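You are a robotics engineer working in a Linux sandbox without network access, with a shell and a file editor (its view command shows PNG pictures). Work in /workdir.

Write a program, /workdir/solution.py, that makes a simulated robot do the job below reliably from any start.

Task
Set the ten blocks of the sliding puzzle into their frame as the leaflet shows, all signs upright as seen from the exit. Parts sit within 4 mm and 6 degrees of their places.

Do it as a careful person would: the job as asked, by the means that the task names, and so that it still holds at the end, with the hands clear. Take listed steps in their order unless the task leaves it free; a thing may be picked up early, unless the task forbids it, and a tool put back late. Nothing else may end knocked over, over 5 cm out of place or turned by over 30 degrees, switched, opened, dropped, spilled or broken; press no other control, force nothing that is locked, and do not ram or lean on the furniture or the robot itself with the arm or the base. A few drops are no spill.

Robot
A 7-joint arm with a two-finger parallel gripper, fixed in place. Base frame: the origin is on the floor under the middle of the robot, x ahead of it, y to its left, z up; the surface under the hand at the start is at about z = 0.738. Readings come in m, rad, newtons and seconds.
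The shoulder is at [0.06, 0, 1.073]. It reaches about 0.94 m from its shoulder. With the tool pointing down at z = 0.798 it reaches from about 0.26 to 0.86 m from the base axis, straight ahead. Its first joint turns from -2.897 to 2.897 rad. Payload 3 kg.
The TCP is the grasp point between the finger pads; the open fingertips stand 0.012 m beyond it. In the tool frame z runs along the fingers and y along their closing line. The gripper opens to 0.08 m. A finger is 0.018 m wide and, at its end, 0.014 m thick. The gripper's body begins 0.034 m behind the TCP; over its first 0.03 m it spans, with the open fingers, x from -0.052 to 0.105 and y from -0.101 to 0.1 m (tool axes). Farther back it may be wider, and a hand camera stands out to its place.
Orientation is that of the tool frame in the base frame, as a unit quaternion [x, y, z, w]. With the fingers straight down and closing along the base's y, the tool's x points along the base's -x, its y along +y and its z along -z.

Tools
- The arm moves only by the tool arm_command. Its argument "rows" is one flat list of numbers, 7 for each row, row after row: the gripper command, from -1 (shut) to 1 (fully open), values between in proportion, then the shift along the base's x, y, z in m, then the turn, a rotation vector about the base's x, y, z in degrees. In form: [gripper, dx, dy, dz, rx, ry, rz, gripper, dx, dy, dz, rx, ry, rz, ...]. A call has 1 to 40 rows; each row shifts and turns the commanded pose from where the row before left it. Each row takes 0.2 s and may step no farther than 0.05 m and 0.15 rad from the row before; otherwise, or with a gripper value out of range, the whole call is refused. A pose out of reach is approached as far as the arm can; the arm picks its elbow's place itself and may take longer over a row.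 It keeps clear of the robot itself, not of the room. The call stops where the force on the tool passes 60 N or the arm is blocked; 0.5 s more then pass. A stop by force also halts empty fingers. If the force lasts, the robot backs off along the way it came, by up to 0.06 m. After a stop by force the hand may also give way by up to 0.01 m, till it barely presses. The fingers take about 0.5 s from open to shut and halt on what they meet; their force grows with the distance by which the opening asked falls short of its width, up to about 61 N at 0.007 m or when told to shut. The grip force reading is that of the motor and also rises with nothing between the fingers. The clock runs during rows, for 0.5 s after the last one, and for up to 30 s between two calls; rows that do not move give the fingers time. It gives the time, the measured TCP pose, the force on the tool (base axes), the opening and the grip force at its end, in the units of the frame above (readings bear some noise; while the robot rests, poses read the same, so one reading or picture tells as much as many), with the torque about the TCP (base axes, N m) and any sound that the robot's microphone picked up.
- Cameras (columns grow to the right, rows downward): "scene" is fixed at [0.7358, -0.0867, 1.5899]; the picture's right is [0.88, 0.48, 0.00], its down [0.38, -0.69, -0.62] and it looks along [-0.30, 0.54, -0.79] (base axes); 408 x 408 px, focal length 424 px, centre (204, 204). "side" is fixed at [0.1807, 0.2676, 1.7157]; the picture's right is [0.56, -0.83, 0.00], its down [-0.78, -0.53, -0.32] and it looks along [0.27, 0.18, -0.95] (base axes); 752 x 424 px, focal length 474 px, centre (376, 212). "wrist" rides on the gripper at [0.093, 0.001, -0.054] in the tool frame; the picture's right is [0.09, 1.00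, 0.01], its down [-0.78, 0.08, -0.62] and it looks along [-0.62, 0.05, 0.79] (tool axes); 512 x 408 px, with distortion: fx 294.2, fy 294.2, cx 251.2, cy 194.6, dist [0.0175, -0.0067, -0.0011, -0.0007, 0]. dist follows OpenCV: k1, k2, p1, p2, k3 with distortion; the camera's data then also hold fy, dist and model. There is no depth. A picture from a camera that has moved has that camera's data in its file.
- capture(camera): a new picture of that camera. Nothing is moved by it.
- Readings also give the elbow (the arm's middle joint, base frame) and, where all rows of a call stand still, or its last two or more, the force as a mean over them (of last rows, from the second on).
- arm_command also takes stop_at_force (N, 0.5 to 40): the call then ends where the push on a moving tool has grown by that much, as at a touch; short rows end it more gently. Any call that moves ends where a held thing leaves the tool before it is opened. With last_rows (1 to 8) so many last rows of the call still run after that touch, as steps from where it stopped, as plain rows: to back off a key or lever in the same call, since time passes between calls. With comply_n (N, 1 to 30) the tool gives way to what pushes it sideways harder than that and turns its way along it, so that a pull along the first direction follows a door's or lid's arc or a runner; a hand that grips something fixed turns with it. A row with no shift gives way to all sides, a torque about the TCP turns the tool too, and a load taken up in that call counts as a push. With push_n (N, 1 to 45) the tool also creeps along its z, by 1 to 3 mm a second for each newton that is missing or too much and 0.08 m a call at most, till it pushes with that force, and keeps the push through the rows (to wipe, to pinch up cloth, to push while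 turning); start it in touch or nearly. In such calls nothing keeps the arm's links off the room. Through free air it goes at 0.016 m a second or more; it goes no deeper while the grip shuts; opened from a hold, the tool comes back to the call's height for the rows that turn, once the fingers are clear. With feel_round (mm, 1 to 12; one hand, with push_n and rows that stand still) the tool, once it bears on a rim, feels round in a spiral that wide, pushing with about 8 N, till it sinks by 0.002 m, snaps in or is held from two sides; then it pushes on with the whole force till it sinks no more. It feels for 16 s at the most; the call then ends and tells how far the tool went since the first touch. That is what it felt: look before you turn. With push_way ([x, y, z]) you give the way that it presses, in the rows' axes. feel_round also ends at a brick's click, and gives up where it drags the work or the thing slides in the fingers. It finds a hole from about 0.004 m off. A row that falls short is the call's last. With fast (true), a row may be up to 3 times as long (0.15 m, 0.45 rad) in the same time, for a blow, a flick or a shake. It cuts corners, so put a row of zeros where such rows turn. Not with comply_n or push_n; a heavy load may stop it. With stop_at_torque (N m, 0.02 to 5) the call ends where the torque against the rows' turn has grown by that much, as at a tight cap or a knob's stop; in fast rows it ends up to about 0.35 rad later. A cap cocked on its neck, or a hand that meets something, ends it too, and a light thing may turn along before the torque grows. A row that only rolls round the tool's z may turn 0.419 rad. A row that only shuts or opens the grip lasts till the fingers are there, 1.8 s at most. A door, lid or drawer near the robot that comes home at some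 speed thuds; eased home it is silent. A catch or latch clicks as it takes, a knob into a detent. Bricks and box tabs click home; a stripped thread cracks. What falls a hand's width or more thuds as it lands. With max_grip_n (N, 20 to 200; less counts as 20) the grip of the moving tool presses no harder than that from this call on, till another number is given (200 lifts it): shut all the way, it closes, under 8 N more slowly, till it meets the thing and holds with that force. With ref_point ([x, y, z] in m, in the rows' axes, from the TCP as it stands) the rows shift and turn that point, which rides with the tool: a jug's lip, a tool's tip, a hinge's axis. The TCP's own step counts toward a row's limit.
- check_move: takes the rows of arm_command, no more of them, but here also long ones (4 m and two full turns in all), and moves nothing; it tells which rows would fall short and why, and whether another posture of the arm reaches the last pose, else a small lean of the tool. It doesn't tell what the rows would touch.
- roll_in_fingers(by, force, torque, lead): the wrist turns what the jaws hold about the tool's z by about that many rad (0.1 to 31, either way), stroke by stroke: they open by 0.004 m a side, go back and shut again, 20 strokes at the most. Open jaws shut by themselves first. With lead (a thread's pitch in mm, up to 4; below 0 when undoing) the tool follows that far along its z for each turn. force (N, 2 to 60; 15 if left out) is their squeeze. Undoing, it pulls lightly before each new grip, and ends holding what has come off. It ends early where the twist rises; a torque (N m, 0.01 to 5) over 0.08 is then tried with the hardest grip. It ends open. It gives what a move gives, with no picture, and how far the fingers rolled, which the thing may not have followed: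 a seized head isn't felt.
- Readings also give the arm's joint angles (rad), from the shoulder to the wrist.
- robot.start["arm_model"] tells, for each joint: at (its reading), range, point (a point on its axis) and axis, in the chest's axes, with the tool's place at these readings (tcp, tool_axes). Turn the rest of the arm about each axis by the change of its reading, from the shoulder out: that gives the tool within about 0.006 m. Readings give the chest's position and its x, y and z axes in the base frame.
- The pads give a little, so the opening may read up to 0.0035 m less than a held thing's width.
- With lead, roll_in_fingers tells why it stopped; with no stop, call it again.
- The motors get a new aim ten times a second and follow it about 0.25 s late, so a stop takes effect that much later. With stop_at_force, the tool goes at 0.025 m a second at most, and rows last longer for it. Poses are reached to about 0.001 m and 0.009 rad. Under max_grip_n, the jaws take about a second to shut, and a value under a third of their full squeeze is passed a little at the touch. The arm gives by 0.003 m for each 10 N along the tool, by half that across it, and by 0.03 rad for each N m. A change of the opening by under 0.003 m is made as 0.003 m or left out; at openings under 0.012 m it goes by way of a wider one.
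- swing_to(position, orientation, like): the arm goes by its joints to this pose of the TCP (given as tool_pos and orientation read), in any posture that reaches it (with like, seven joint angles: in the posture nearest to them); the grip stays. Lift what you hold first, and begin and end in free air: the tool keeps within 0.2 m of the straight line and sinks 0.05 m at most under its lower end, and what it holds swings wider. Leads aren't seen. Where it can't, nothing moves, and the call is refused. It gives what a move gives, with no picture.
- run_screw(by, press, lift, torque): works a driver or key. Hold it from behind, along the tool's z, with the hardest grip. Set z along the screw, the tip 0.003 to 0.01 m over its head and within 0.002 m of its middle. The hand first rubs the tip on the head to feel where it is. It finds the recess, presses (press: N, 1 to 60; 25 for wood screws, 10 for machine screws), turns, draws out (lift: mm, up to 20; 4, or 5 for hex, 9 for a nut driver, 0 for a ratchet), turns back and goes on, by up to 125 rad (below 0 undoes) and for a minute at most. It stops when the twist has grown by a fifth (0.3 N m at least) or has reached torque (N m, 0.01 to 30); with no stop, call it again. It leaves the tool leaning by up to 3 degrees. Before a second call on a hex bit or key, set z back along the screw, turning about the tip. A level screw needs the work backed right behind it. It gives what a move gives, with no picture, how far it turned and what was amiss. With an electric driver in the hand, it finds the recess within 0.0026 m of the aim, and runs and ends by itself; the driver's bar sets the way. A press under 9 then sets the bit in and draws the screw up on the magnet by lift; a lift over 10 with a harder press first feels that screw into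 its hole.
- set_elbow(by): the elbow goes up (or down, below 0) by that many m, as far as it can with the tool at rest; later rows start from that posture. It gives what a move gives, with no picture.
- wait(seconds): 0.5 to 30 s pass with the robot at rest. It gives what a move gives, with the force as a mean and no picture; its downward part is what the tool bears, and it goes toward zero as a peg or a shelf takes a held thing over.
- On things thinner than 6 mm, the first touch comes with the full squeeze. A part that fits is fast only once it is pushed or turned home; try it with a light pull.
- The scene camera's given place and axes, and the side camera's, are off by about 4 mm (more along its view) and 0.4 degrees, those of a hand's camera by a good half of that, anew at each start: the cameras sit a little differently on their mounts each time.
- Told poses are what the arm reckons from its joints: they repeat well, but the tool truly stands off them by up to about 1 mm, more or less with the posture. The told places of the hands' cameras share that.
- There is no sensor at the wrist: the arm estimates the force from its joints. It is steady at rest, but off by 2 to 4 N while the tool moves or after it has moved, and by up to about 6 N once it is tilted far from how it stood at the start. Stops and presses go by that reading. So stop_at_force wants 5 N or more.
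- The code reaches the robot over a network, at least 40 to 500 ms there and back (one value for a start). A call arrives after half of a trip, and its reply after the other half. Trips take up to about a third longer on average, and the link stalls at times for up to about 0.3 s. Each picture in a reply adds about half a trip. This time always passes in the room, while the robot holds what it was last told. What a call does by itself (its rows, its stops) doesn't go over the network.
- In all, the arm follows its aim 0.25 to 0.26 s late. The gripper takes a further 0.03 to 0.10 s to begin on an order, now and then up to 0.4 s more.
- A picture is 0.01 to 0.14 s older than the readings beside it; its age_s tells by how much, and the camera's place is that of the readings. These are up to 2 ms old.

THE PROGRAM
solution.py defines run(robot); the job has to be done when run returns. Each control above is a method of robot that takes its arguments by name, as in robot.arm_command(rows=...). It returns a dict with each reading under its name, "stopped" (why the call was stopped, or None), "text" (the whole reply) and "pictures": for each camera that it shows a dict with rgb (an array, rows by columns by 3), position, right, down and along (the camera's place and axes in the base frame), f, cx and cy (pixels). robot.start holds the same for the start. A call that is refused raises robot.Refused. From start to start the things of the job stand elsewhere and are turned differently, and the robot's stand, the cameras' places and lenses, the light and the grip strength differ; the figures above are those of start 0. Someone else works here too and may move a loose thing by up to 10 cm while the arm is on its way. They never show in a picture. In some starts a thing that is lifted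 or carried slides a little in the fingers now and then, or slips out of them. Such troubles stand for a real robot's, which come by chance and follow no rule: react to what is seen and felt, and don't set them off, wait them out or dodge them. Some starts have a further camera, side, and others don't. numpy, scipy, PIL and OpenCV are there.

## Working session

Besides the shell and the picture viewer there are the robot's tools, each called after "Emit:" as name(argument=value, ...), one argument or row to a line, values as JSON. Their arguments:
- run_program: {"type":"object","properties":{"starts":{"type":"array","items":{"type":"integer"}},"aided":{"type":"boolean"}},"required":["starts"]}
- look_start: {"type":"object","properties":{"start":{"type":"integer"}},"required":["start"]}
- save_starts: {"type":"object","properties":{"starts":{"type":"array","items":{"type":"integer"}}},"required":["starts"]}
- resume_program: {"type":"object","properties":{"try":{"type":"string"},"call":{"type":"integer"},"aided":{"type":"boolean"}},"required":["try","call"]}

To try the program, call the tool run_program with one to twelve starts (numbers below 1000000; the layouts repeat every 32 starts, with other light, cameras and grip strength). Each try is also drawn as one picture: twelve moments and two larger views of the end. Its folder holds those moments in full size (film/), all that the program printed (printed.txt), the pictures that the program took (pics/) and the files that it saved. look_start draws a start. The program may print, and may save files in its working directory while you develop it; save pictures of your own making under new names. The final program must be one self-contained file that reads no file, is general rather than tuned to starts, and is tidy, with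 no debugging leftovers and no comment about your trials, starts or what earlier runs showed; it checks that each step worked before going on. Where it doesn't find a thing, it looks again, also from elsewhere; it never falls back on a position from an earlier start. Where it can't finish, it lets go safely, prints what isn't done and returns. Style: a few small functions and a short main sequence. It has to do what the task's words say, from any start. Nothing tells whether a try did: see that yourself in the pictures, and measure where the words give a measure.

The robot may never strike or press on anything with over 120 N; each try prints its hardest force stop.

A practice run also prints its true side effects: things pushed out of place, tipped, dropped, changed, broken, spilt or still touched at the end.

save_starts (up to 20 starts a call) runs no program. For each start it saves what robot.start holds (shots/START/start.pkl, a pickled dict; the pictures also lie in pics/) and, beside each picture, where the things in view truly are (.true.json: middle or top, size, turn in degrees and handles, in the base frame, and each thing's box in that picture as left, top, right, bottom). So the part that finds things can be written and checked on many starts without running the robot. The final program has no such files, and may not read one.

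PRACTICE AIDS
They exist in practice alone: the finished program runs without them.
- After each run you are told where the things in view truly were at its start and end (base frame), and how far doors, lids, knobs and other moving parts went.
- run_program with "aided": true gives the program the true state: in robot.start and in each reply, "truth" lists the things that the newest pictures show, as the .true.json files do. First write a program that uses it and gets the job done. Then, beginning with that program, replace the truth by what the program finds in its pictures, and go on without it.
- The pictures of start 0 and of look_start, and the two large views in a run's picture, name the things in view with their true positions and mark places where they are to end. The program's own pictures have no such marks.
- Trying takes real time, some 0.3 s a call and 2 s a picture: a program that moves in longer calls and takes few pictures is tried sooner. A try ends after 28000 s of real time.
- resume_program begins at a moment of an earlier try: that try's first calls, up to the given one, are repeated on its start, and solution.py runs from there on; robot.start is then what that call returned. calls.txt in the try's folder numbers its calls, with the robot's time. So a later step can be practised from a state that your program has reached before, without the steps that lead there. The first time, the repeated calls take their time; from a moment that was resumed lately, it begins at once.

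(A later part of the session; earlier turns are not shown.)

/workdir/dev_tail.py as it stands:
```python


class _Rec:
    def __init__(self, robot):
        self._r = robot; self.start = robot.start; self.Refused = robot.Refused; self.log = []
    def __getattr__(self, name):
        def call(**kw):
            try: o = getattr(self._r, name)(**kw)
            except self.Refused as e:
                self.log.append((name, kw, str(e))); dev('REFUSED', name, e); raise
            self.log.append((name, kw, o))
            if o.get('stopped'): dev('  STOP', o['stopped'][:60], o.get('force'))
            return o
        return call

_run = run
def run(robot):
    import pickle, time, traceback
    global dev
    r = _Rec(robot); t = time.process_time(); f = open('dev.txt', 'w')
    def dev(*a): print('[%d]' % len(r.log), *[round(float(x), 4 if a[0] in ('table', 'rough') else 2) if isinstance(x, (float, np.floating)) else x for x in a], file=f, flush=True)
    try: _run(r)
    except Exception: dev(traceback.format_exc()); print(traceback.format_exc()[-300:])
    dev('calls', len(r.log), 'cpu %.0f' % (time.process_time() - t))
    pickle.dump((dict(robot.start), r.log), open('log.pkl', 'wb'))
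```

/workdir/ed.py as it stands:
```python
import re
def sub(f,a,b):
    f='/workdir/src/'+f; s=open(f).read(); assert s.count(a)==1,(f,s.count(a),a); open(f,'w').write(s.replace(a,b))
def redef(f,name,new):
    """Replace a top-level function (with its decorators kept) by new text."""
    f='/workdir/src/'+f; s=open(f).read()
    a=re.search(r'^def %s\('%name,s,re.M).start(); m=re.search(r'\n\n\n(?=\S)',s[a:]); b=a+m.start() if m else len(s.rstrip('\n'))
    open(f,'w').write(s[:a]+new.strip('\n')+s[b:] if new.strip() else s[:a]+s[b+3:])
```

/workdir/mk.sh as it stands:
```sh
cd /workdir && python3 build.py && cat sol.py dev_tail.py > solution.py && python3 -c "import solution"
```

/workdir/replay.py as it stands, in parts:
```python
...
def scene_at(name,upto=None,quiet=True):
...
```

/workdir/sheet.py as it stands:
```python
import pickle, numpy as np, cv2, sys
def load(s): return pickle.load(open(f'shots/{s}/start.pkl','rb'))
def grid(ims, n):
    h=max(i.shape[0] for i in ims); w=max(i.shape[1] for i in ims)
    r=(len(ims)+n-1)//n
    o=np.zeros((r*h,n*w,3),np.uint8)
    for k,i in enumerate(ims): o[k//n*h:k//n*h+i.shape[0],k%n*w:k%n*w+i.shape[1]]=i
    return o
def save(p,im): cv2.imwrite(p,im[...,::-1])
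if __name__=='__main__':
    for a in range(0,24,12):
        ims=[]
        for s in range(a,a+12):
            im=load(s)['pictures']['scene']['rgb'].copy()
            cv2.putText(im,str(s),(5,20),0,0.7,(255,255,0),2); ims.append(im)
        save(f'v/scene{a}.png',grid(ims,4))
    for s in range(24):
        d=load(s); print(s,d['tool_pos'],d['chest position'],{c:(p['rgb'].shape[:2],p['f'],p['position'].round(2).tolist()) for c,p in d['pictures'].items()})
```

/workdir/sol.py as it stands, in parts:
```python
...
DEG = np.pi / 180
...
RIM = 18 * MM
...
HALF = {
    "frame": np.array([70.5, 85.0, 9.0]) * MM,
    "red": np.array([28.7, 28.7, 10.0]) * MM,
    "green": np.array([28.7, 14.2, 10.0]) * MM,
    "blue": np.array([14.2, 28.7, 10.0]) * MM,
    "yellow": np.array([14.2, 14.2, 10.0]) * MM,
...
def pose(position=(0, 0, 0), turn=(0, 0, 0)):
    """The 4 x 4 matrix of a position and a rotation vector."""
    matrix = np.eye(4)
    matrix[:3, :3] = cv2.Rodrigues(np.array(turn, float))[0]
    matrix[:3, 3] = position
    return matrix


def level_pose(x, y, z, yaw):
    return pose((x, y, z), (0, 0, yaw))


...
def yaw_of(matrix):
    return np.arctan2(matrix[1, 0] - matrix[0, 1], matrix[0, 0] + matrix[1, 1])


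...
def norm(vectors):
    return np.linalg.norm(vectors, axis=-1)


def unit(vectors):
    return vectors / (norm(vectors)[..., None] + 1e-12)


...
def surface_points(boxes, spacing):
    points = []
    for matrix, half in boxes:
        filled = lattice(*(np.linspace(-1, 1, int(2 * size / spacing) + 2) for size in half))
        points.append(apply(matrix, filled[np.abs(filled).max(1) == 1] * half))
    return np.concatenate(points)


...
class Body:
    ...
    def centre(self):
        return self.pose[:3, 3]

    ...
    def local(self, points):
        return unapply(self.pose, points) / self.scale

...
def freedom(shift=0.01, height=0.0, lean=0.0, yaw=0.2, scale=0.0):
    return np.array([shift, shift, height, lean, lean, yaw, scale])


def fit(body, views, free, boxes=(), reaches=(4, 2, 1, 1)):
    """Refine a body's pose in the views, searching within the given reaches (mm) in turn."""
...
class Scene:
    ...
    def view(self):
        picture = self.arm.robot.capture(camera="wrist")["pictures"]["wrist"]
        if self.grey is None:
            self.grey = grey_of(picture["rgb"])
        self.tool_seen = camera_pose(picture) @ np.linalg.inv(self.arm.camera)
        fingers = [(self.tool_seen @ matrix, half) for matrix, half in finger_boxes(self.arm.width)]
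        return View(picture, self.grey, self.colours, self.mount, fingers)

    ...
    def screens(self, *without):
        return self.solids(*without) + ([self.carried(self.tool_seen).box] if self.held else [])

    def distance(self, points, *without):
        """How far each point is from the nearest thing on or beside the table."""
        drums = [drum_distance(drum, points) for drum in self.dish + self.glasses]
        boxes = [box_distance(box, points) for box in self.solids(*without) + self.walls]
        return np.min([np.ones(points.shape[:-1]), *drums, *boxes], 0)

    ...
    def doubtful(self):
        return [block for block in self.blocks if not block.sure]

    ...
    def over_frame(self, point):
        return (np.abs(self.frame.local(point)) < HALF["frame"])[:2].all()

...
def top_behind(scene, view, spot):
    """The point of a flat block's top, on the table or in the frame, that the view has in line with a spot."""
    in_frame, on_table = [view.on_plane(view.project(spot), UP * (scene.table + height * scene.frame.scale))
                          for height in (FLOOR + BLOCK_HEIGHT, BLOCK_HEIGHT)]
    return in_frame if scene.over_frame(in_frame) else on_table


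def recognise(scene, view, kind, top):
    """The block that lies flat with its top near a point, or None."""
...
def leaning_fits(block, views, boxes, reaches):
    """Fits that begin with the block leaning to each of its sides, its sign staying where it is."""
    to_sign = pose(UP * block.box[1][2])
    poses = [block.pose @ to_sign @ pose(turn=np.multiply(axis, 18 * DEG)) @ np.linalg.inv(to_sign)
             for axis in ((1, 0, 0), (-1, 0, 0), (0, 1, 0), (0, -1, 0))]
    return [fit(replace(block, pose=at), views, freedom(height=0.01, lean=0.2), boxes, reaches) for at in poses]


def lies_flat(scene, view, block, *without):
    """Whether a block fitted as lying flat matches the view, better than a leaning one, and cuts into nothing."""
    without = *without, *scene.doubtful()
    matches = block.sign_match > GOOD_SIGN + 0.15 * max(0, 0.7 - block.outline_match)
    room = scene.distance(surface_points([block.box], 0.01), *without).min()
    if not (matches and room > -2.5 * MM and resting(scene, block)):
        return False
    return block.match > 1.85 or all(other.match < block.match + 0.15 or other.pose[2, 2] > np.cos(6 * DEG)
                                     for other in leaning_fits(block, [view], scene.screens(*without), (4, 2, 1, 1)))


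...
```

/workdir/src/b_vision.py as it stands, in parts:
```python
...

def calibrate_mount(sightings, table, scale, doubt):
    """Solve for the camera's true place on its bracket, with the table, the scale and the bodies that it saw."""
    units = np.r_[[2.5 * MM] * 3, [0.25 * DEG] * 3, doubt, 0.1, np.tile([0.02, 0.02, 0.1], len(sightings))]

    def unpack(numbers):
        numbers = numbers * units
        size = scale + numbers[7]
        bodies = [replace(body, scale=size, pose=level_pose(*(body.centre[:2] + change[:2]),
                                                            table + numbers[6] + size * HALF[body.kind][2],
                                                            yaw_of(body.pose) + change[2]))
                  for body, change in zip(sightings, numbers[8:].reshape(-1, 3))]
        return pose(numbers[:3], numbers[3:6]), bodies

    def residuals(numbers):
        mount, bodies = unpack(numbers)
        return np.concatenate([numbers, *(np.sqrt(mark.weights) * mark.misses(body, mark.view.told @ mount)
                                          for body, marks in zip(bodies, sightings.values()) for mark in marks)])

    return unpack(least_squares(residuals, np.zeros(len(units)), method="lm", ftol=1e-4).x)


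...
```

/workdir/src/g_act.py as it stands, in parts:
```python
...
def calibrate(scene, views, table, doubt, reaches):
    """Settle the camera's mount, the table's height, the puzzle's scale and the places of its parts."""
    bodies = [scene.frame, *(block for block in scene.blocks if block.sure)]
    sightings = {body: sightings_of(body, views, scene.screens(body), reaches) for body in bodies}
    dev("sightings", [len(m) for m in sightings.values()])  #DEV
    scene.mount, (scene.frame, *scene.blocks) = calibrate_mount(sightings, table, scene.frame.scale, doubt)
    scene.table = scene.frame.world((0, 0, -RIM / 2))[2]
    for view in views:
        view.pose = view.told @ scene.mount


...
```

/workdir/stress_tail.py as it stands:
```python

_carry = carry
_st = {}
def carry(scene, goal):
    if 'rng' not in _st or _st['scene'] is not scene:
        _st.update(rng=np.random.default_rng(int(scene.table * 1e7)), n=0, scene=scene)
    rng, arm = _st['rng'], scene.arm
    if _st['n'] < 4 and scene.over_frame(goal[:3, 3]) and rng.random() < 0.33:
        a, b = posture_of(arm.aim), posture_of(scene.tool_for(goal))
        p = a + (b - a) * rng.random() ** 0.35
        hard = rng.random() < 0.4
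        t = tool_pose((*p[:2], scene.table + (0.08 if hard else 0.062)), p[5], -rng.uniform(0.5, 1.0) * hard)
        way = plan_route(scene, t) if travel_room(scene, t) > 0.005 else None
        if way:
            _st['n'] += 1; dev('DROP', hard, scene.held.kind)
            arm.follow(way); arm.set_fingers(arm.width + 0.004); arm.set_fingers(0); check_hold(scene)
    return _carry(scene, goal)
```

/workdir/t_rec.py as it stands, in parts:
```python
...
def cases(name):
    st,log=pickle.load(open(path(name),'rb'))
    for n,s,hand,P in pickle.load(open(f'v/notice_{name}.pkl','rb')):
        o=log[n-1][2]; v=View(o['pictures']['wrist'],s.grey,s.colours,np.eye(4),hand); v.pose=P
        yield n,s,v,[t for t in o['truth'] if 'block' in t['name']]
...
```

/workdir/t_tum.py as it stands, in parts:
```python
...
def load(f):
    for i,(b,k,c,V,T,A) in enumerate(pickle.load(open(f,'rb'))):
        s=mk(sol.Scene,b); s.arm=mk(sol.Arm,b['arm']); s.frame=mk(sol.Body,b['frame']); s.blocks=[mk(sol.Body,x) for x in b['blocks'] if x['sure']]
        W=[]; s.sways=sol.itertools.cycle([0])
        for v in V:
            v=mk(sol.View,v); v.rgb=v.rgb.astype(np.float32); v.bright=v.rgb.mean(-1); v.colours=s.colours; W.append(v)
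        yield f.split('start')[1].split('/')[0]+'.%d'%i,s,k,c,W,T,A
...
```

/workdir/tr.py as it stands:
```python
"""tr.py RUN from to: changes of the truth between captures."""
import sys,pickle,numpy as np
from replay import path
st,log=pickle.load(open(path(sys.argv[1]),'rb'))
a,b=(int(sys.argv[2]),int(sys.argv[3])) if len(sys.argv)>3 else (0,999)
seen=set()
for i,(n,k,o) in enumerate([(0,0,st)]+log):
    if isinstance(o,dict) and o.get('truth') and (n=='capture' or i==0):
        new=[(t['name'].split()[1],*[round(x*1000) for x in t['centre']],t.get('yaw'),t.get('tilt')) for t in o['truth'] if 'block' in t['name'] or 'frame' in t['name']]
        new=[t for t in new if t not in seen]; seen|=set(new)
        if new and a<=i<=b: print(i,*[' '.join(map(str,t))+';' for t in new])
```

Emit:
resume_program(
  try="018_start79",
  call=306,
  aided=true,
)

```text
start 79: the program ran to its end; ended at 2247 s after 1005 calls; force stops 0; side effects: none; picture: runs/019_start79/film.png
truly, at the start (base frame, m): puzzle frame middle [0.455, 0.496, 0.754], turned -38.0 degrees; big red block middle [0.58, 0.332, 0.755], turned -176.0 degrees; wide green block middle [0.336, 0.246, 0.755], turned 157.0 degrees; long blue block middle [0.642, 0.434, 0.755], turned -27.0 degrees; long blue block middle [0.295, 0.38, 0.755], turned -18.0 degrees; long blue block middle [0.304, 0.645, 0.755], turned 81.0 degrees; long blue block middle [0.331, 0.56, 0.755], turned -119.0 degrees; small yellow block middle [0.247, 0.471, 0.755], turned -93.0 degrees; small yellow block middle [0.501, 0.297, 0.755], turned 165.0 degrees; small yellow block middle [0.427, 0.227, 0.755], turned 22.0 degrees; small yellow block middle [0.599, 0.541, 0.755], turned -3.0 degrees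; drip dish middle [0.657, 0.16, 0.756], turned -52.0 degrees
truly, at the end (base frame, m): puzzle frame middle [0.456, 0.503, 0.754], turned -37.0 degrees; big red block middle [0.479, 0.533, 0.765], turned -41.0 degrees; wide green block middle [0.454, 0.498, 0.765], turned -38.0 degrees; long blue block middle [0.481, 0.466, 0.765], turned -38.0 degrees; long blue block middle [0.587, 0.44, 0.755], turned -65.0 degrees; long blue block middle [0.413, 0.516, 0.765], turned -37.0 degrees; long blue block middle [0.446, 0.561, 0.765], turned -37.0 degrees; small yellow block middle [0.444, 0.465, 0.765], turned -36.0 degrees; small yellow block middle [0.388, 0.483, 0.765], turned -37.0 degrees; small yellow block middle [0.422, 0.481, 0.765], turned -36.0 degrees; small yellow block middle [0.455, 0.433, 0.765], turned -38.0 degrees; leaflet middle [0.741, 0.596, 0.874], turned -50.0 degrees; small tea glass middle [0.743, 0.321, 0.774], turned -77.0 degrees; small tea glass middle [0.808, 0.298, 0.774], turned -49.0 degrees; drip dish middle [0.657, 0.16, 0.756], turned -52.0 degrees
Setback: the fingers met something at the yellow block.
Setback: the yellow block does not go in.
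Setback: the yellow block does not go in.
Setback: the yellow block does not go in.
Setback: the frame is not where it was.
Setback: the yellow block does not go in.
Setback: the yellow block does not go in.
Setback: the yellow block does not go in.
Setback: the yellow block slipped out of the fingers.
Setback: the yellow block does not go in.
Setback: the frame is not where it was.
Setback: there is no room for the fingers beside the yellow block.
Setback: the yellow block does not go in.
Setback: the yellow block does not go in.
Setback: the yellow block does not go in.
Setback: the yellow block does not go in.
Setback: the yellow block slipped out of the fingers.
Setback: the frame is not where it was.
Setback: the hand can't bring a yellow block to its place.
Setback: the fingers met something at the red block.
Setback: the fingers missed the red block.
Not done: red block at (0, 1.5), green block at (0, 0), blue block at (1.5, 1.5), yellow block at (-0.5, -1), yellow block at (0.5, -1).
```

```bash
cd /workdir && head -60 runs/019_start79/dev.txt | cut -c1-190; python3 tr.py 019_start79 0 130 | cut -c1-330
```

```text
[25] rough 0.7497 0.9556 0.8259
[43] sightings [12, 10, 9, 10, 8, 7, 10, 9, 5, 6, 5]
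[47]   STOP stopped in row 37: the force on the tool changed by as much  [-0.6, -0.8, 2.0]
[48] sightings [12, 8, 10, 8, 0, 7, 2, 7, 5, 6, 5]
[48] LOOK
[51] ('red', 0, 1.5) ASIDE yellow cost 10.7 tilt -32 depth 6 [0.427 0.462 0.756]
[54]   confirm [1.4 0.6 0. ] 0.88 0.66
[55]   STOP stopped in row 12: the force on the tool changed by as much  [-2.9, -2.5, 3.3]
[55] MISHAP the fingers met something at the yellow block
[60] ('yellow', -0.5, -1) ASIDE yellow cost -7.5 tilt 0 depth 0 [0.428 0.463 0.765]
[63]   confirm [-0.  0.  0.] 0.96 0.84
[65]   STOP stopped in row 29: the force on the tool changed by as much  [-1.0, -0.5, 1.1]
[69]   frame [0.  0.3] -0.08 0.82 72
[69]   placed [[-0.8, 0.6], [4.3, -1.1], [-0.5, 0.7], [0.8, 0.8], [3.3, 0.7]] ['blue']
[69] LOOK
[72] ('yellow', -0.5, -1) direct cost 6.0 tilt 0 depth 6 [0.419 0.457 0.765]
[75]   confirm [ 0. -0.  0.] 0.98 0.79
[78]   in hand [ 2.4 -0.1 -0.1] 0.98 0.82 0.95 w -0.62
[82]   slid [ 0.7  0.1 -0.4] [-0.1 -0.1 -0. ] 0.85 1.0
[82]   frame [-0.8  1.2] -0.06 0.93 102
[82]   way [[0.0, -3.0, 22.0], [-1.1, 0.5, 6.5]]
[87]   frame [-0.9  1.2] -0.08 0.84 124
[87]   placed [[-0.8, 0.5], [-3.0, 0.2], [-0.5, 0.6], [0.8, 0.8], [-2.7, 1.6], [-3.4, 1.8], [0.0, 0.3]] []
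[87] LOOK
[90] ('yellow', 0.5, -1) direct cost 6.0 tilt 0 depth 6 [0.359 0.387 0.756]
[93]   confirm [0. 0. 0.] 0.97 1.0
[96]   in hand [ 2.5 -0.1 -0.3] 0.98 0.92 1.0 w -0.62
[100]   slid [ 0.4  0.  -0.3] [-0.1 -0.1 -0. ] 0.85 1.0
[100]   frame [-0.   1.4] 0.02 0.97 61
[100]   way [[1.9, -3.0, 22.0], [1.9, 0.5, 7.0]]
[101]   STOP stopped in row 12: the force on the tool changed by as much  [-0.7, -0.2, 2.6]
[101] RELOOK
[108]   slid [ 0.2  0.  -0.1] [-0.1 -0.1 -0. ] 0.85 0.98
[108]   frame [-0.   1.6] -0.07 0.97 61
[108]   way [[1.9, -3.0, 22.0], [1.9, 0.5, 7.0]]
[109]   STOP stopped in row 12: the force on the tool changed by as much  [-1.7, -1.5, 2.1]
[109] RELOOK
[116]   slid [ 0.1 -0.  -0. ] [-0.  -0.1 -0. ] 0.85 1.0
[116]   frame [-0.   1.4] -0.03 0.97 61
[116]   way [[1.9, -3.0, 22.0], [1.9, 0.5, 7.0]]
[117]   STOP stopped in row 13: the force on the tool changed by as much  [-1.4, -1.0, 2.6]
[117] RELOOK
[124]   slid [ 0.  0. -0.] [-0.  -0.1  0. ] 0.85 1.0
[124]   frame [-0.   1.3] -0.04 0.97 61
[124]   way [[1.9, -3.0, 22.0], [1.9, 0.5, 7.0]]
[125]   STOP stopped in row 12: the force on the tool changed by as much  [0.0, -1.5, 2.5]
[125] RELOOK
[129] MISHAP the yellow block does not go in
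[132]   slid [ 0.1 -0.  -0. ] [ 0. -0.  0.] 0.93 1.0
[137]   frame [-1.5  0. ] 0.04 0.76 51
[137]   placed [[-0.8, 0.5], [0.5, -0.2], [0.9, 0.8], [-0.4, 0.9], [0.7, 1.1], [3.2, -0.6]] ['blue']
[141] LOOK
[144] ('yellow', 0.5, -1) direct cost 6.0 tilt 0 depth 6 [0.289 0.546 0.756]
[147]   confirm [ 0. -0.  0.] 0.97 1.0
[150]   in hand [ 2.4 -0.1 -0.4] 0.98 0.92 1.0 w -0.62
[154]   slid [-0.   0.2 -0.1] [ 0.1 -0.   0. ] 0.92 0.9
[154]   frame [ 0.1 -1.1] -0.07 0.94 109
[154]   way [[1.9, -3.0, 22.0], [1.9, 0.5, 7.5]]
[155]   STOP stopped in row 12: the force on the tool changed by as much  [-0.4, -1.6, 1.8]
[155] RELOOK
0 frame 456 495 754 -38.0 0; red 482 529 765 -39.0 0; green 456 495 765 -39.0 0; blue 481 459 765 -39.0 0; blue 516 502 765 -38.0 0; blue 415 511 765 -38.0 0; blue 449 555 765 -38.0 0; yellow 287 547 755 -92.0 0; yellow 360 382 755 19.0 0; yellow 428 463 765 -34.0 0; yellow 599 541 755 -3.0 0;
60 blue 482 459 765 -39.0 0;
69 yellow 420 457 765 -34.0 0;
82 yellow 431 478 800 -39.0 0;
87 yellow 430 480 765 -38.0 0;
100 yellow 453 462 800 -38.0 0;
105 yellow 471 542 874 51.0 12;
108 yellow 454 461 800 -38.0 0;
113 yellow 470 541 873 51.0 12;
116 yellow 453 461 799 -38.0 0;
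121 yellow 471 541 874 51.0 12;
```

```bash
cd /workdir && python3 - <<'EOF'
from ed import *
sub('b_vision.py','''def calibrate_mount(sightings, table, scale, doubt):
    """Solve for the camera's true place on its bracket, with the table, the scale and the bodies that it saw."""''',
'''def calibrate_mount(sightings, frame, table, doubt):
    """Solve for the camera's true place on its bracket, with the table, the scale and the bodies that it saw."""''')
sub('b_vision.py','''        size = scale + numbers[7]
        bodies = [replace(body, scale=size, pose=level_pose(*(body.centre[:2] + change[:2]),
                                                            table + numbers[6] + size * HALF[body.kind][2],
                                                            yaw_of(body.pose) + change[2]))
                  for body, change in zip(sightings, numbers[8:].reshape(-1, 3))]
        return''','''        scale, bodies = frame.scale + numbers[7], []
        for body, (x, y, turn) in zip(sightings, numbers[8:].reshape(-1, 3)):
            z = table + numbers[6] + scale * (frame.local(body.centre)[2] + RIM / 2)
            place = level_pose(body.centre[0] + x, body.centre[1] + y, z, yaw_of(body.pose) + turn)
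            bodies.append(replace(body, scale=scale, pose=place))
        return''')
sub('g_act.py','calibrate_mount(sightings, table, scene.frame.scale, doubt)','calibrate_mount(sightings, scene.frame, table, doubt)')
EOF
sh mk.sh
```

```text
(no output)
```

Emit:
resume_program(
  try="018_start79",
  call=306,
  aided=true,
)

```text
start 79: the program ran to its end; ended at 732 s after 127 calls; force stops 0; side effects: none; picture: runs/020_start79/film.png
truly, at the start (base frame, m): puzzle frame middle [0.455, 0.496, 0.754], turned -38.0 degrees; big red block middle [0.58, 0.332, 0.755], turned -176.0 degrees; wide green block middle [0.336, 0.246, 0.755], turned 157.0 degrees; long blue block middle [0.642, 0.434, 0.755], turned -27.0 degrees; long blue block middle [0.295, 0.38, 0.755], turned -18.0 degrees; long blue block middle [0.304, 0.645, 0.755], turned 81.0 degrees; long blue block middle [0.331, 0.56, 0.755], turned -119.0 degrees; small yellow block middle [0.247, 0.471, 0.755], turned -93.0 degrees; small yellow block middle [0.501, 0.297, 0.755], turned 165.0 degrees; small yellow block middle [0.427, 0.227, 0.755], turned 22.0 degrees; small yellow block middle [0.599, 0.541, 0.755], turned -3.0 degrees; drip dish middle [0.657, 0.16, 0.756], turned -52.0 degrees
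truly, at the end (base frame, m): puzzle frame middle [0.456, 0.496, 0.754], turned -39.0 degrees; big red block middle [0.482, 0.53, 0.765], turned -39.0 degrees; wide green block middle [0.457, 0.496, 0.765], turned -39.0 degrees; long blue block middle [0.482, 0.459, 0.765], turned -38.0 degrees; long blue block middle [0.516, 0.503, 0.765], turned -38.0 degrees; long blue block middle [0.416, 0.512, 0.765], turned -39.0 degrees; long blue block middle [0.45, 0.556, 0.765], turned -39.0 degrees; small yellow block middle [0.389, 0.48, 0.765], turned -38.0 degrees; small yellow block middle [0.451, 0.466, 0.765], turned -38.0 degrees; small yellow block middle [0.429, 0.483, 0.765], turned -37.0 degrees; small yellow block middle [0.456, 0.427, 0.765], turned -38.0 degrees; leaflet middle [0.741, 0.596, 0.874], turned -50.0 degrees; small tea glass middle [0.743, 0.321, 0.774], turned -77.0 degrees; small tea glass middle [0.808, 0.298, 0.774], turned -49.0 degrees; drip dish middle [0.657, 0.16, 0.756], turned -52.0 degrees
All ten blocks are in their places.
```

```bash
cd /workdir && head -24 runs/020_start79/dev.txt | cut -c1-150; python3 chk.py 020;  python3 tr.py 020_start79 1 80 | cut -c1-230
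```

```text
[25] rough 0.7493 0.9574 0.8333
[43] sightings [12, 10, 9, 10, 10, 7, 10, 9, 5, 6, 5]
[47]   STOP stopped in row 23: the force on the tool changed by as much  [-1.3, -0.1, 1.4]
[48] sightings [12, 10, 9, 11, 10, 7, 10, 9, 5, 6, 6]
[48] ('yellow', -0.5, -1) ASIDE yellow cost -7.9 tilt 0 depth 0 [0.429 0.463 0.765]
[51]   confirm [-0.  0.  0.] 0.98 0.84
[53]   STOP stopped in row 28: the force on the tool changed by as much  [0.2, -0.5, 1.1]
[57]   frame [ 0.3 -0.2] -0.04 1.0 77
[57]   placed [[-0.8, 0.2], [1.2, -0.4], [-0.2, 0.5], [0.7, 0.5], [0.6, 0.7], [1.0, 1.0]] []
[57] ('yellow', -0.5, -1) direct cost 5.9 tilt 0 depth 6 [0.42  0.453 0.765]
[60]   confirm [ 0. -0.  0.] 0.98 0.7
[63]   in hand [-0.2 -0.2  0.3] 1.0 0.81 0.94 w -1.09
[67]   slid [-0.6 -0.   0.4] [-0.1 -0.1  0. ] 0.86 1.0
[67]   frame [ 1.1 -0.3] 0.09 0.88 105
[67]   way [[2.1, -3.0, 22.3], [-1.1, 0.5, 7.0]]
[72]   frame [ 0.6 -0.4] -0.08 0.85 125
[72]   placed [[-0.8, 0.2], [0.2, 0.3], [-0.2, 0.5], [0.7, 0.5], [-0.3, 0.5], [0.3, 0.8], [-0.4, 0.6]] []
[72] ('yellow', 0.5, -1) direct cost 5.9 tilt 0 depth 6 [0.36  0.383 0.755]
[75]   confirm [-0.  0.  0.] 0.98 1.0
[78]   in hand [ 0.5 -0.2  0.3] 1.01 0.94 1.0 w -1.09
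[82]   slid [-0.1  0.   0.1] [-0.1 -0.1 -0. ] 0.85 1.0
[82]   frame [-0.  -0.4] 0.14 1.0 61
[82]   way [[0.0, -3.0, 22.3], [0.0, 0.5, 6.5]]
[87]   frame [-0.1 -0.4] 0.15 1.0 74
020_start79 OK 2.8mm 2deg calls 127 cpu 68 t 732 aside 1
     [120] examine yellow [123] examine green
57 yellow 419 453 765 -34.0 0;
67 green 456 495 765 -38.0 0; yellow 429 482 799 -38.0 0;
72 green 457 496 765 -39.0 0; yellow 428 483 765 -38.0 0;
```

```bash
cd /workdir && cat > t_why.py <<'EOF'
"""Why lies_flat said no for blocks near slots."""
import sys,importlib
if len(sys.argv)>2:
    sys.modules['sol']=importlib.import_module(sys.argv[2]); import sol; exec(open('stress_tail.py').read(), sol.__dict__)
import sol
from replay import *
lf=sol.lies_flat
def hook(scene,view,block,*without):
    r=lf(scene,view,block,*without)
    if not r and without and scene.frame.sure and scene.over_frame(block.centre):
        w=(*without,*scene.doubtful())
        room=scene.distance(sol.surface_points([block.box],0.01),*w).min()
        L=max(sol.leaning_fits(block,[view],scene.screens(*w),(4,2,1,1)),key=lambda b:b.match)
        print(sys.argv[1][-2:],len(scene.arm.robot.log),block.kind,without[0].sure,'sign %.2f out %.2f room %.1f'%(block.sign_match,block.outline_match,room*1e3),'lean %.0f %.2f %.2f'%(np.degrees(np.arccos(L.pose[2,2])),L.sign_match,L.outline_match),(scene.frame.local(block.centre)[:2]/.029).round(1),file=sys.stderr)
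    return r
sol.lies_flat=hook
scene_at(sys.argv[1])
EOF
export OMP_NUM_THREADS=1 OPENBLAS_NUM_THREADS=1; (python3 t_why.py 020_start79; python3 t_why.py 018_start82 sol018;  python3 t_why.py 018_start78 sol018 ) & (python3 t_why.py 018_start81 sol018; python3 t_why.py 018_start84 sol018); wait; python3 show.py 020_start79 117 120 123 126; grep -n -A12 "^\[4[89]" runs/018_start84/dev.txt | cut -c1-130 | head -20
```

```text
4:[48] sightings [11, 6, 3, 3, 6, 6, 2, 4, 5, 5, 4]
5:[48] ('red', 0, 1.5) direct cost 0.3 tilt 0 depth 16 [0.552 0.409 0.754]
6-[51]   confirm [ 0. -0.  0.] 0.98 1.0
7-[54]   in hand [-0.5 -0.3 -0.2] 1.01 0.0 1.0 w -0.58
8-[55]   STOP stopped in row 4: the held thing left the tool; the commande [0.1, 2.6, 2.1]
9-[55] MISHAP the red block slipped out of the fingers
10-[64] search ['red']
11-[64] ('red', 0, 1.5) direct cost 0.5 tilt 0 depth 11 [0.546 0.409 0.754]
12-[67]   confirm [0. 0. 0.] 0.97 1.0
13-[70]   in hand [-0.2 -0.4  0.5] 1.01 0.0 1.0 w -0.58
14-[73]   STOP stopped in row 3: the held thing left the tool; the commande [-1.2, 0.7, 1.2]
15-[73] MISHAP the red block slipped out of the fingers
16-[82] search ['red']
17-[82] ('red', 0, 1.5) direct cost 0.3 tilt 0 depth 16 [0.522 0.397 0.754]
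--
161:[481]   in hand [-0.2 -0.4 -0.5] 1.01 0.0 1.0 w -0.77
162:[485]   slid [0.1 0.2 0.4] [-0.  0. -0.] 0.0 1.0
163:[490]   placed [[-0.1, 0.4], [-1.0, 0.9], [0.6, 0.8], [0.3, 0.9], [-0.7, 1.2], [0.4, 1.0], [0.1, 1.2], [0.3, 1.3], [-0.1, 0.8]
164:[490] ('yellow', 1.5, -2) direct cost 0.6 tilt -8 depth 11 [0.65  0.377 0.754]
165:[493]   confirm [ 0. -0.  0.] 0.99 1.079 87 green True sign 0.99 out 0.00 room -0.0 lean 7 0.79 0.62 [0. 0.]
79 87 blue True sign 0.00 out 1.00 room -0.0 lean 9 0.00 1.00 [1.5 1.5]
79 102 yellow True sign 0.97 out 0.00 room -0.6 lean 8 0.14 1.00 [-0.5 -1. ]
81 175 red True sign 0.00 out 1.00 room -0.9 lean 7 0.00 1.00 [-0.1  1.5]
79 120 yellow True sign 0.98 out 0.36 room -0.4 lean 18 0.99 0.82 [ 0.5 -1. ]
79 120 green True sign 0.99 out 0.12 room -0.0 lean 1 0.99 1.00 [0. 0.]
79 120 yellow True sign 0.97 out 0.59 room 0.0 lean 11 0.98 1.00 [-1.5 -1.9]
79 120 yellow True sign 0.00 out 1.00 room -0.6 lean 18 0.32 1.00 [ 1.5 -1.9]
79 123 yellow False sign 0.08 out 0.27 room -7.5 lean 24 0.08 0.44 [-1.5 -1.9]
81 205 blue False sign 0.00 out 0.00 room -2.9 lean 20 -0.03 0.69 [ 0.2 -1.4]
79 123 yellow False sign -0.02 out 0.92 room -0.4 lean 9 0.99 1.00 [ 0.5 -1. ]
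81 205 blue False sign 0.00 out 0.00 room -4.9 lean 17 0.12 0.44 [-0.3 -1.9]
81 205 blue False sign 0.00 out 0.00 room -7.9 lean 18 0.00 0.57 [ 0.6 -0.8]
81 205 blue False sign 0.00 out 0.56 room -4.3 lean 21 0.98 1.00 [ 0.2 -1.5]
81 205 blue False sign 0.15 out 0.50 room -5.1 lean 21 0.98 1.00 [ 0.3 -1.4]
81 205 blue False sign 0.00 out 0.00 room -9.1 lean 18 0.07 0.26 [-0.5 -1.2]
79 126 yellow True sign 0.98 out 0.77 room -0.0 lean 12 0.98 1.00 [ 0.5 -0.9]
81 265 blue True sign 0.98 out 0.00 room -0.3 lean 18 0.22 1.00 [-1.5  1.5]
81 268 blue False sign 0.00 out 0.00 room -9.3 lean 22 0.06 0.26 [-1.6  1.3]
81 268 blue False sign -0.09 out 0.33 room -9.3 lean 20 0.02 0.65 [-1.5  2. ]
81 268 blue False sign -0.14 out 0.15 room -5.1 lean 27 0.05 0.35 [-2.   1.8]
81 268 blue False sign -0.03 out 0.10 room -5.4 lean 19 -0.13 0.21 [-2.3  1. ]
81 298 yellow True sign 0.98 out 0.00 room -0.3 lean 1 0.97 1.00 [-0.5 -1. ]
81 301 yellow False sign 0.10 out 0.25 room -6.7 lean 25 0.01 1.00 [-0.6 -1.2]
81 301 yellow False sign 0.00 out 0.44 room -3.9 lean 16 -0.05 0.60 [-0.7 -1.9]
81 301 yellow True sign 0.99 out 0.80 room -0.0 lean 12 0.98 1.00 [ 0.5 -1. ]
81 301 yellow True sign 0.99 out 0.50 room -0.0 lean 13 0.96 1.00 [-1.5 -1.9]
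81 304 yellow False sign 0.10 out 0.52 room -3.0 lean 11 0.18 0.97 [-1.5 -1.9]
81 304 yellow True sign 0.99 out 0.00 room -0.1 lean 8 0.99 0.75 [-0.5 -0.9]
81 316 yellow True sign 0.99 out 0.00 room -0.0 lean 2 0.98 0.77 [ 0.5 -0.9]
81 316 yellow True sign 0.99 out 0.45 room -0.6 lean 23 0.98 0.93 [-1.5 -1.9]
81 319 yellow False sign 0.17 out 0.96 room -0.6 lean 18 0.11 0.94 [-1.5 -2. ]
81 319 yellow False sign 0.00 out 1.00 room -4.7 lean 18 0.10 1.00 [ 0.7 -0.9]
81 319 green True sign 0.98 out 0.00 room -0.3 lean 7 0.98 1.00 [-0.  0.]
81 337 yellow True sign 0.99 out 0.48 room -0.0 lean 13 0.96 1.00 [-1.5 -1.9]
81 340 yellow True sign 0.99 out 0.59 room -0.0 lean 5 0.97 0.89 [-1.5 -1.9]
81 343 yellow False sign 0.09 out 0.52 room -3.3 lean 12 0.15 1.00 [-1.5 -1.9]
82 152 blue False sign 0.00 out 0.12 room -5.3 lean 32 -0.00 0.84 [ 1.9 -0.3]
82 152 blue False sign 0.00 out 0.00 room -7.1 lean 27 0.06 0.29 [1.6 0.4]
82 152 blue False sign 0.23 out 0.03 room -5.6 lean 15 0.80 1.00 [2.2 0.4]
82 152 blue False sign 0.00 out 0.24 room -6.8 lean 3 -0.01 0.62 [ 1.6 -0.7]
82 152 blue False sign 0.19 out 0.00 room -5.0 lean 19 0.04 0.20 [ 2.2 -1. ]
82 209 red True sign 0.00 out 1.00 room -2.0 lean 14 0.00 1.00 [0.1 1.6]
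82 245 blue True sign 0.00 out 0.95 room -0.3 lean 16 0.00 1.00 [-1.5  1.5]
82 308 yellow False sign 0.96 out 0.00 room -0.0 lean 1 0.90 0.50 [ 0.5 -0.9]
82 311 yellow False sign 0.20 out 0.12 room -5.0 lean 18 0.08 0.56 [ 0.5 -1.1]
82 311 yellow False sign 0.02 out 0.18 room -0.7 lean 15 0.04 0.28 [ 0.5 -1.7]
82 357 yellow True sign 0.95 out 0.00 room -0.1 lean 18 0.15 1.00 [ 0.5 -1. ]
84 146 blue False sign 0.00 out 0.25 room -7.7 lean 26 0.17 0.34 [1.7 1.7]
84 146 blue False sign -0.02 out 0.06 room -7.7 lean 17 -0.03 0.37 [1.7 0.9]
84 146 blue False sign 0.17 out 0.28 room -5.8 lean 19 0.05 0.54 [1.9 2.5]
84 146 blue False sign 0.00 out 0.08 room -4.9 lean 5 0.86 0.78 [2.4 2. ]
84 146 blue False sign -0.08 out 0.10 room -7.7 lean 39 -0.09 0.32 [1.3 2.3]
84 149 blue False sign 0.07 out 0.15 room -6.3 lean 15 -0.00 0.30 [1.9 1.8]
84 203 blue False sign 0.00 out 0.19 room -6.0 lean 14 0.14 0.38 [1.8 1.5]
84 203 blue False sign 0.03 out 0.11 room -6.0 lean 11 0.05 0.15 [1.9 2.1]
84 206 blue False sign 0.03 out 0.33 room -5.7 lean 4 0.89 0.98 [2.4 1.6]
84 245 green True sign 0.00 out 1.00 room 0.0 lean 0 0.00 1.00 [ 0. -0.]
78 97 blue False sign 0.00 out 0.00 room -4.9 lean 17 0.10 0.08 [-1.7  0.5]
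84 293 yellow False sign -0.00 out 0.23 room -1.1 lean 16 -0.03 0.36 [-0.2 -1.9]
84 305 blue True sign 0.00 out 0.71 room -0.7 lean 2 0.00 0.90 [-1.5 -0.5]
84 317 blue True sign 0.00 out 0.00 room 0.0 lean 19 0.05 0.38 [1.5 1.5]
78 140 blue False sign 0.03 out 0.19 room -5.5 lean 19 -0.03 0.26 [-1.4  2.3]
84 362 yellow False sign 0.02 out 0.75 room 0.0 lean 3 0.04 1.00 [-0.4 -1.4]
84 362 yellow False sign 0.03 out 0.19 room -6.2 lean 19 -0.04 0.22 [-0.3 -2.2]
78 302 green True sign 0.96 out 0.00 room -0.6 lean 1 0.95 1.00 [-0. -0.]
84 454 blue True sign 0.00 out 1.00 room -0.6 lean 4 0.00 1.00 [1.5 1.5]
78 348 yellow True sign 0.94 out 0.00 room -0.2 lean 3 0.83 0.71 [-0.5 -1. ]
78 367 yellow True sign 0.95 out 0.50 room -0.0 lean 10 0.93 0.88 [ 0.5 -1. ]
84 551 yellow True sign 0.00 out 0.00 room 0.0 lean 13 0.45 0.82 [ 0.5 -1. ]
78 370 yellow False sign 0.00 out 0.33 room -8.4 lean 17 0.01 0.53 [ 0.7 -1. ]
84 551 yellow True sign 0.00 out 0.50 room 0.0 lean 0 0.98 1.00 [-1.4 -2. ]
84 554 yellow True sign 0.99 out 0.64 room 0.0 lean 15 0.98 0.95 [ 0.5 -1. ]
84 554 yellow True sign 0.77 out 0.88 room -0.4 lean 2 0.73 1.00 [ 1.5 -2. ]
84 557 yellow False sign 0.03 out 0.12 room -7.7 lean 20 -0.07 0.93 [ 0.5 -0.7]
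84 569 green True sign 0.99 out 0.00 room -0.3 lean 10 0.98 1.00 [-0.  0.]
84 569 yellow True sign 0.98 out 0.65 room 0.0 lean 3 0.96 0.97 [-1.5 -2. ]
84 572 green False sign 0.00 out 0.00 room -7.7 lean 26 0.04 0.21 [-0.1 -0. ]
84 572 green False sign 0.11 out 0.12 room -7.7 lean 17 0.09 0.20 [0.7 0.1]
84 572 green False sign -0.00 out 0.00 room -7.7 lean 25 0.05 0.36 [-0.8 -0. ]
84 572 yellow True sign 0.98 out 0.73 room 0.0 lean 18 0.97 0.92 [-0.5 -1. ]
84 572 yellow True sign 0.98 out 0.83 room -0.0 lean 9 0.98 1.00 [ 0.5 -1. ]
84 575 yellow False sign 0.03 out 0.19 room -7.7 lean 13 0.02 0.29 [-1.4 -1.9]
```

View /workdir/v/a.png

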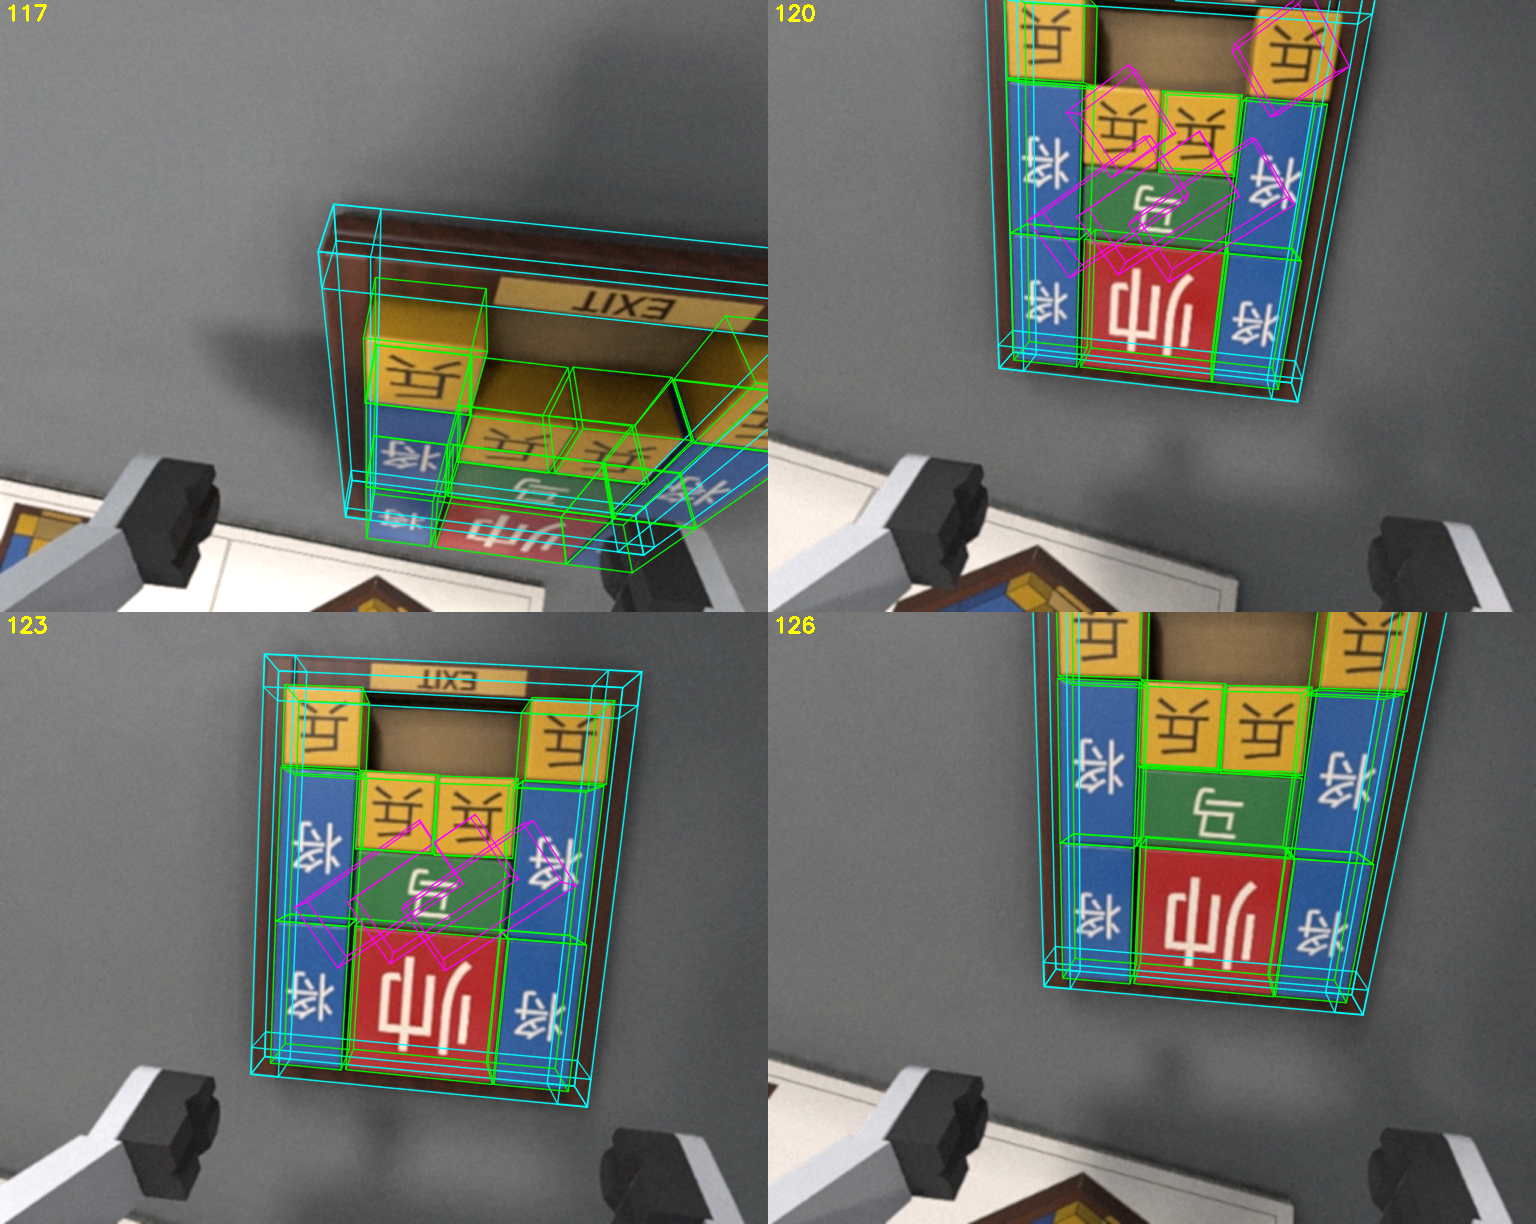

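```bash
cd /workdir && cat > t_flat.py <<'EOF'
import sys,importlib,pickle,numpy as np
sys.modules['sol']=importlib.import_module('sol018'); import sol
from replay import *
from multiprocessing import Pool
lf=sol.lies_flat; OUT=[]; TR=[None]
def hook(scene,view,block,*without):
    w=(*without,*scene.doubtful())
    room=scene.distance(sol.surface_points([block.box],0.01),*w).min()
    if scene.frame.sure and block.sign_match>sol.GOOD_SIGN+0.15*max(0,0.7-block.outline_match) and room>-0.0025 and block.match<1.93:
        T=TR[0] or scene.arm.robot.log[-1][2].get('truth',[]); T=[t for t in T if block.kind in t['name'] and sol.norm(block.centre-t['centre'])<0.02]
        if T:
            boxes=[(m,h-0.002) for m,h in scene.screens(*w)]
            F=sol.fit(block,[view],sol.freedom(height=0.002),boxes,(1,))
            L=sol.leaning_fits(block,[view],boxes,(4,2,1,1))
            OUT.append((block.kind,T[0]['tilt'],sol.unit(view.eye-block.centre)[2],block.sign_match,block.outline_match,F.sign_match,F.outline_match,[(np.degrees(np.arccos(l.pose[2,2])),l.sign_match,l.outline_match) for l in L]))
    return lf(scene,view,block,*without)
sol.lies_flat=hook
def one(n):
    OUT.clear()
    if 'cases' in n:
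        import t_tum
        for name,s,k,c,W,T,A in t_tum.load(n):
            if 5<T['tilt']<40:
                TR[0]=[T]
                for v in W: sol.recognise(s,v,k,sol.top_behind(s,v,np.array(T['centre'])+(0,0,.01)))
    else:
        TR[0]=None; exec(open('stress_tail.py').read(), sol.__dict__); scene_at(n)
    return list(OUT)
if __name__=='__main__':
    R=sum(Pool(2,maxtasksperchild=1).map(one,['018_start%d'%i for i in (78,80,81,82,83,85)]+glob.glob('runs/*/cases.pkl'),1),[])
    pickle.dump(R,open('v/flat.pkl','wb'))
EOF
export OMP_NUM_THREADS=1 OPENBLAS_NUM_THREADS=1; timeout 570 python3 t_flat.py; cat > t_flat2.py <<'EOF'
import pickle,numpy as np
R=pickle.load(open('v/flat.pkl','rb'))
def gain(r): return max([(4*(s-r[5])+(o-r[6]),a,s,o) for a,s,o in r[7] if a>8],default=(-1,0,0,0))
for tilted in (1,0):
    S=sorted([r for r in R if (r[1]>5)==tilted],key=lambda r:gain(r)[0]*(1 if tilted else -1)); print(len(S))
    for r in S[:12]: print(r[0],r[1],np.round(r[2:7],2),np.round(gain(r),2))
EOF
python3 t_flat2.py
```

```text
16
yellow 23 [0.99 0.9  0.37 0.9  0.48] [ 0.36 18.57  0.95  0.66]
yellow 23 [0.99 0.9  0.37 0.9  0.48] [ 0.36 18.57  0.95  0.66]
yellow 24 [0.95 0.91 0.77 0.91 0.81] [ 0.44 12.69  0.98  0.96]
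yellow 24 [0.95 0.91 0.77 0.91 0.81] [ 0.44 12.69  0.98  0.96]
yellow 23 [1.   0.86 0.42 0.86 0.63] [ 0.53 23.23  0.95  0.8 ]
yellow 23 [1.   0.86 0.42 0.86 0.63] [ 0.53 23.23  0.95  0.8 ]
blue 22 [1.   0.85 0.65 0.85 0.59] [ 0.81 22.5   0.95  1.  ]
blue 22 [1.   0.85 0.65 0.85 0.59] [ 0.81 22.5   0.95  1.  ]
green 22 [0.98 0.93 0.41 0.93 0.37] [ 0.87 22.82  0.99  1.  ]
green 22 [0.98 0.93 0.41 0.93 0.37] [ 0.87 22.82  0.99  1.  ]
blue 22 [0.99 0.85 0.66 0.85 0.52] [ 0.93 21.57  0.96  1.  ]
blue 22 [0.99 0.85 0.66 0.85 0.52] [ 0.93 21.57  0.96  1.  ]
184
yellow 0 [0.95 0.99 0.48 0.99 0.57] [ 0.35 16.42  0.97  1.  ]
yellow 0 [1.   0.99 0.45 0.99 0.63] [ 0.32 10.79  0.98  0.96]
yellow 0 [1.   0.99 0.4  0.99 0.59] [ 0.32 10.59  0.98  0.92]
yellow 0 [1.   0.99 0.4  0.99 0.59] [ 0.32 10.59  0.98  0.92]
yellow 0 [1.   0.99 0.4  0.99 0.59] [ 0.32 10.54  0.98  0.92]
yellow 0 [0.95 0.99 0.52 0.99 0.63] [ 0.27 16.25  0.96  1.  ]
yellow 0 [0.91 0.94 0.5  0.94 0.32] [0.26 9.59 0.88 0.83]
yellow 0 [0.91 0.94 0.5  0.94 0.32] [0.26 9.59 0.88 0.83]
yellow 0 [0.91 0.95 0.5  0.95 0.42] [0.26 9.97 0.88 0.93]
yellow 0 [0.95 0.99 0.5  0.99 0.7 ] [ 0.2  16.26  0.96  1.  ]
yellow 0 [0.95 0.99 0.5  0.99 0.7 ] [ 0.2  16.33  0.96  1.  ]
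yellow 0 [0.95 0.99 0.5  0.99 0.7 ] [ 0.2  16.33  0.96  1.  ]
```

```bash
cd /workdir && python3 - <<'EOF'
import pickle,numpy as np
R=pickle.load(open('v/flat.pkl','rb'))
def gain(r): return max([s-r[3] for a,s,o in r[7] if a>6],default=-1)
print(np.round(sorted((gain(r),r[3]) for r in R if r[1]>5)[::2],2).tolist())
print(np.round(sorted((gain(r),r[3]) for r in R if r[1]<=5)[-8:],2).tolist())
from ed import *
sub('e_scene.py','''    return block.match > 1.85 or all(other.match < block.match + 0.15 or other.pose[2, 2] > np.cos(6 * DEG)
                                     for other in leaning_fits(block, [view], scene.screens(*without), (4, 2, 1, 1)))
''','''    if block.sign_match > 0.96 or block.match > 1.85:
        return True
    return all(other.sign_match < block.sign_match + 0.03 or other.pose[2, 2] > np.cos(6 * DEG)
               for other in leaning_fits(block, [view], scene.screens(*without), (4, 2, 1, 1)))
''')
EOF
sed -n '/^\[496\]/,/^\[535\]/p' runs/018_start84/dev.txt | cut -c1-130; python3 tr.py 018_start84 490 530; cp sol.py sol_cur.py; cp sol018.py sol.py; python3 show_s.py 018_start84 496 500 523 545; sh mk.sh
```

```text
[[0.06, 0.93], [0.07, 0.91], [0.08, 0.9], [0.08, 0.89], [0.09, 0.86], [0.1, 0.85], [0.1, 0.89], [0.11, 0.85]]
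[[-0.0, 0.99], [-0.0, 0.99], [-0.0, 0.99], [-0.0, 0.95], [0.0, 0.99], [0.0, 0.99], [0.0, 0.94], [0.01, 0.96]]
[496]   in hand [ 0.2 -0.4 -0.1] 1.01 0.0 1.0 w -0.77
[500]   slid [ 0.  -0.3 -1.5] [-11.9  10.1  -0. ] 0.46 0.7
[500] MISHAP the yellow block has shifted in the fingers
[504]   slid [-0.  -0.3  0.4] [-0.  0. -0.] 0.0 1.0
[509]   frame [-1.8  0. ] -0.06 1.0 47
[509]   placed [[-0.1, 0.4], [-1.0, 0.9], [0.6, 0.8], [0.3, 0.9], [-0.7, 1.2], [0.4, 1.0], [0.1, 1.2], [0.3, 1.3], [-0.1, 0.8]] []
[513] ('yellow', 1.5, -2) direct cost 1.6 tilt -8 depth 11 [0.469 0.197 0.754]
[516]   confirm [0. 0. 0.] 0.99 1.0
[519]   in hand [ 0.3 -0.3 -0.1] 1.0 0.0 1.0 w -0.77
[523]   slid [ 0.5  2.  -4.1] [-8.9  7.5  0. ] 0.5 0.62
[523] MISHAP the yellow block has shifted in the fingers
[527]   slid [-0.  -0.2  0.2] [-0.  0. -0.] 0.0 1.0
[532]   frame [-1.9  0. ] -0.07 1.0 47
[532]   placed [[-0.1, 0.4], [-1.0, 0.9], [0.6, 0.8], [0.2, 0.9], [-0.7, 1.3], [0.4, 1.1], [0.1, 1.3], [0.3, 1.4], [-0.1, 0.8]] []
[536] ('yellow', 1.5, -2) direct cost 2.0 tilt -24 depth 11 [0.47  0.197 0.754]
[539]   confirm [-0.  0.  0.] 0.99 1.0
[542]   in hand [-0.2 -0.4 -0.1] 1.0 0.0 1.0 w -1.17
[546]   slid [ 0.1 -0.3  0.1] [ 0. -0.  0.] 0.0 0.94
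[546]   frame [-0.2  0.6] -0.05 1.0 74
[546]   way [[3.0, -3.0, 24.2], [0.7, 0.5, 0.3]]
[551]   frame [0.  0.7] 0.07 1.0 90
[551]   placed [[-0.0, 0.4], [-1.0, 0.8], [0.5, 0.8], [0.4, 0.8], [-0.8, 1.2], [0.5, 0.8], [0.0, 1.1], [0.4, 1.1], [-0.1, 0.8], [0
[554] examine yellow [0.331 0.25  0.765]
[569] search ['yellow']
[569] examine green [0.357 0.266 0.765]
[572] examine yellow [0.268 0.258 0.765]
[576] calls 576 cpu 162
490 yellow 650 376 753 -38.0 0;
496 yellow 650 376 753 -39.0 0;
500 yellow 335 201 798 -40.0 0;
504 yellow 468 195 818 -40.0 0;
509 yellow 468 196 753 -40.0 0;
519 yellow 468 196 753 -41.0 0;
523 yellow 336 202 797 -40.0 0;
527 yellow 469 196 817 -40.0 0;
```

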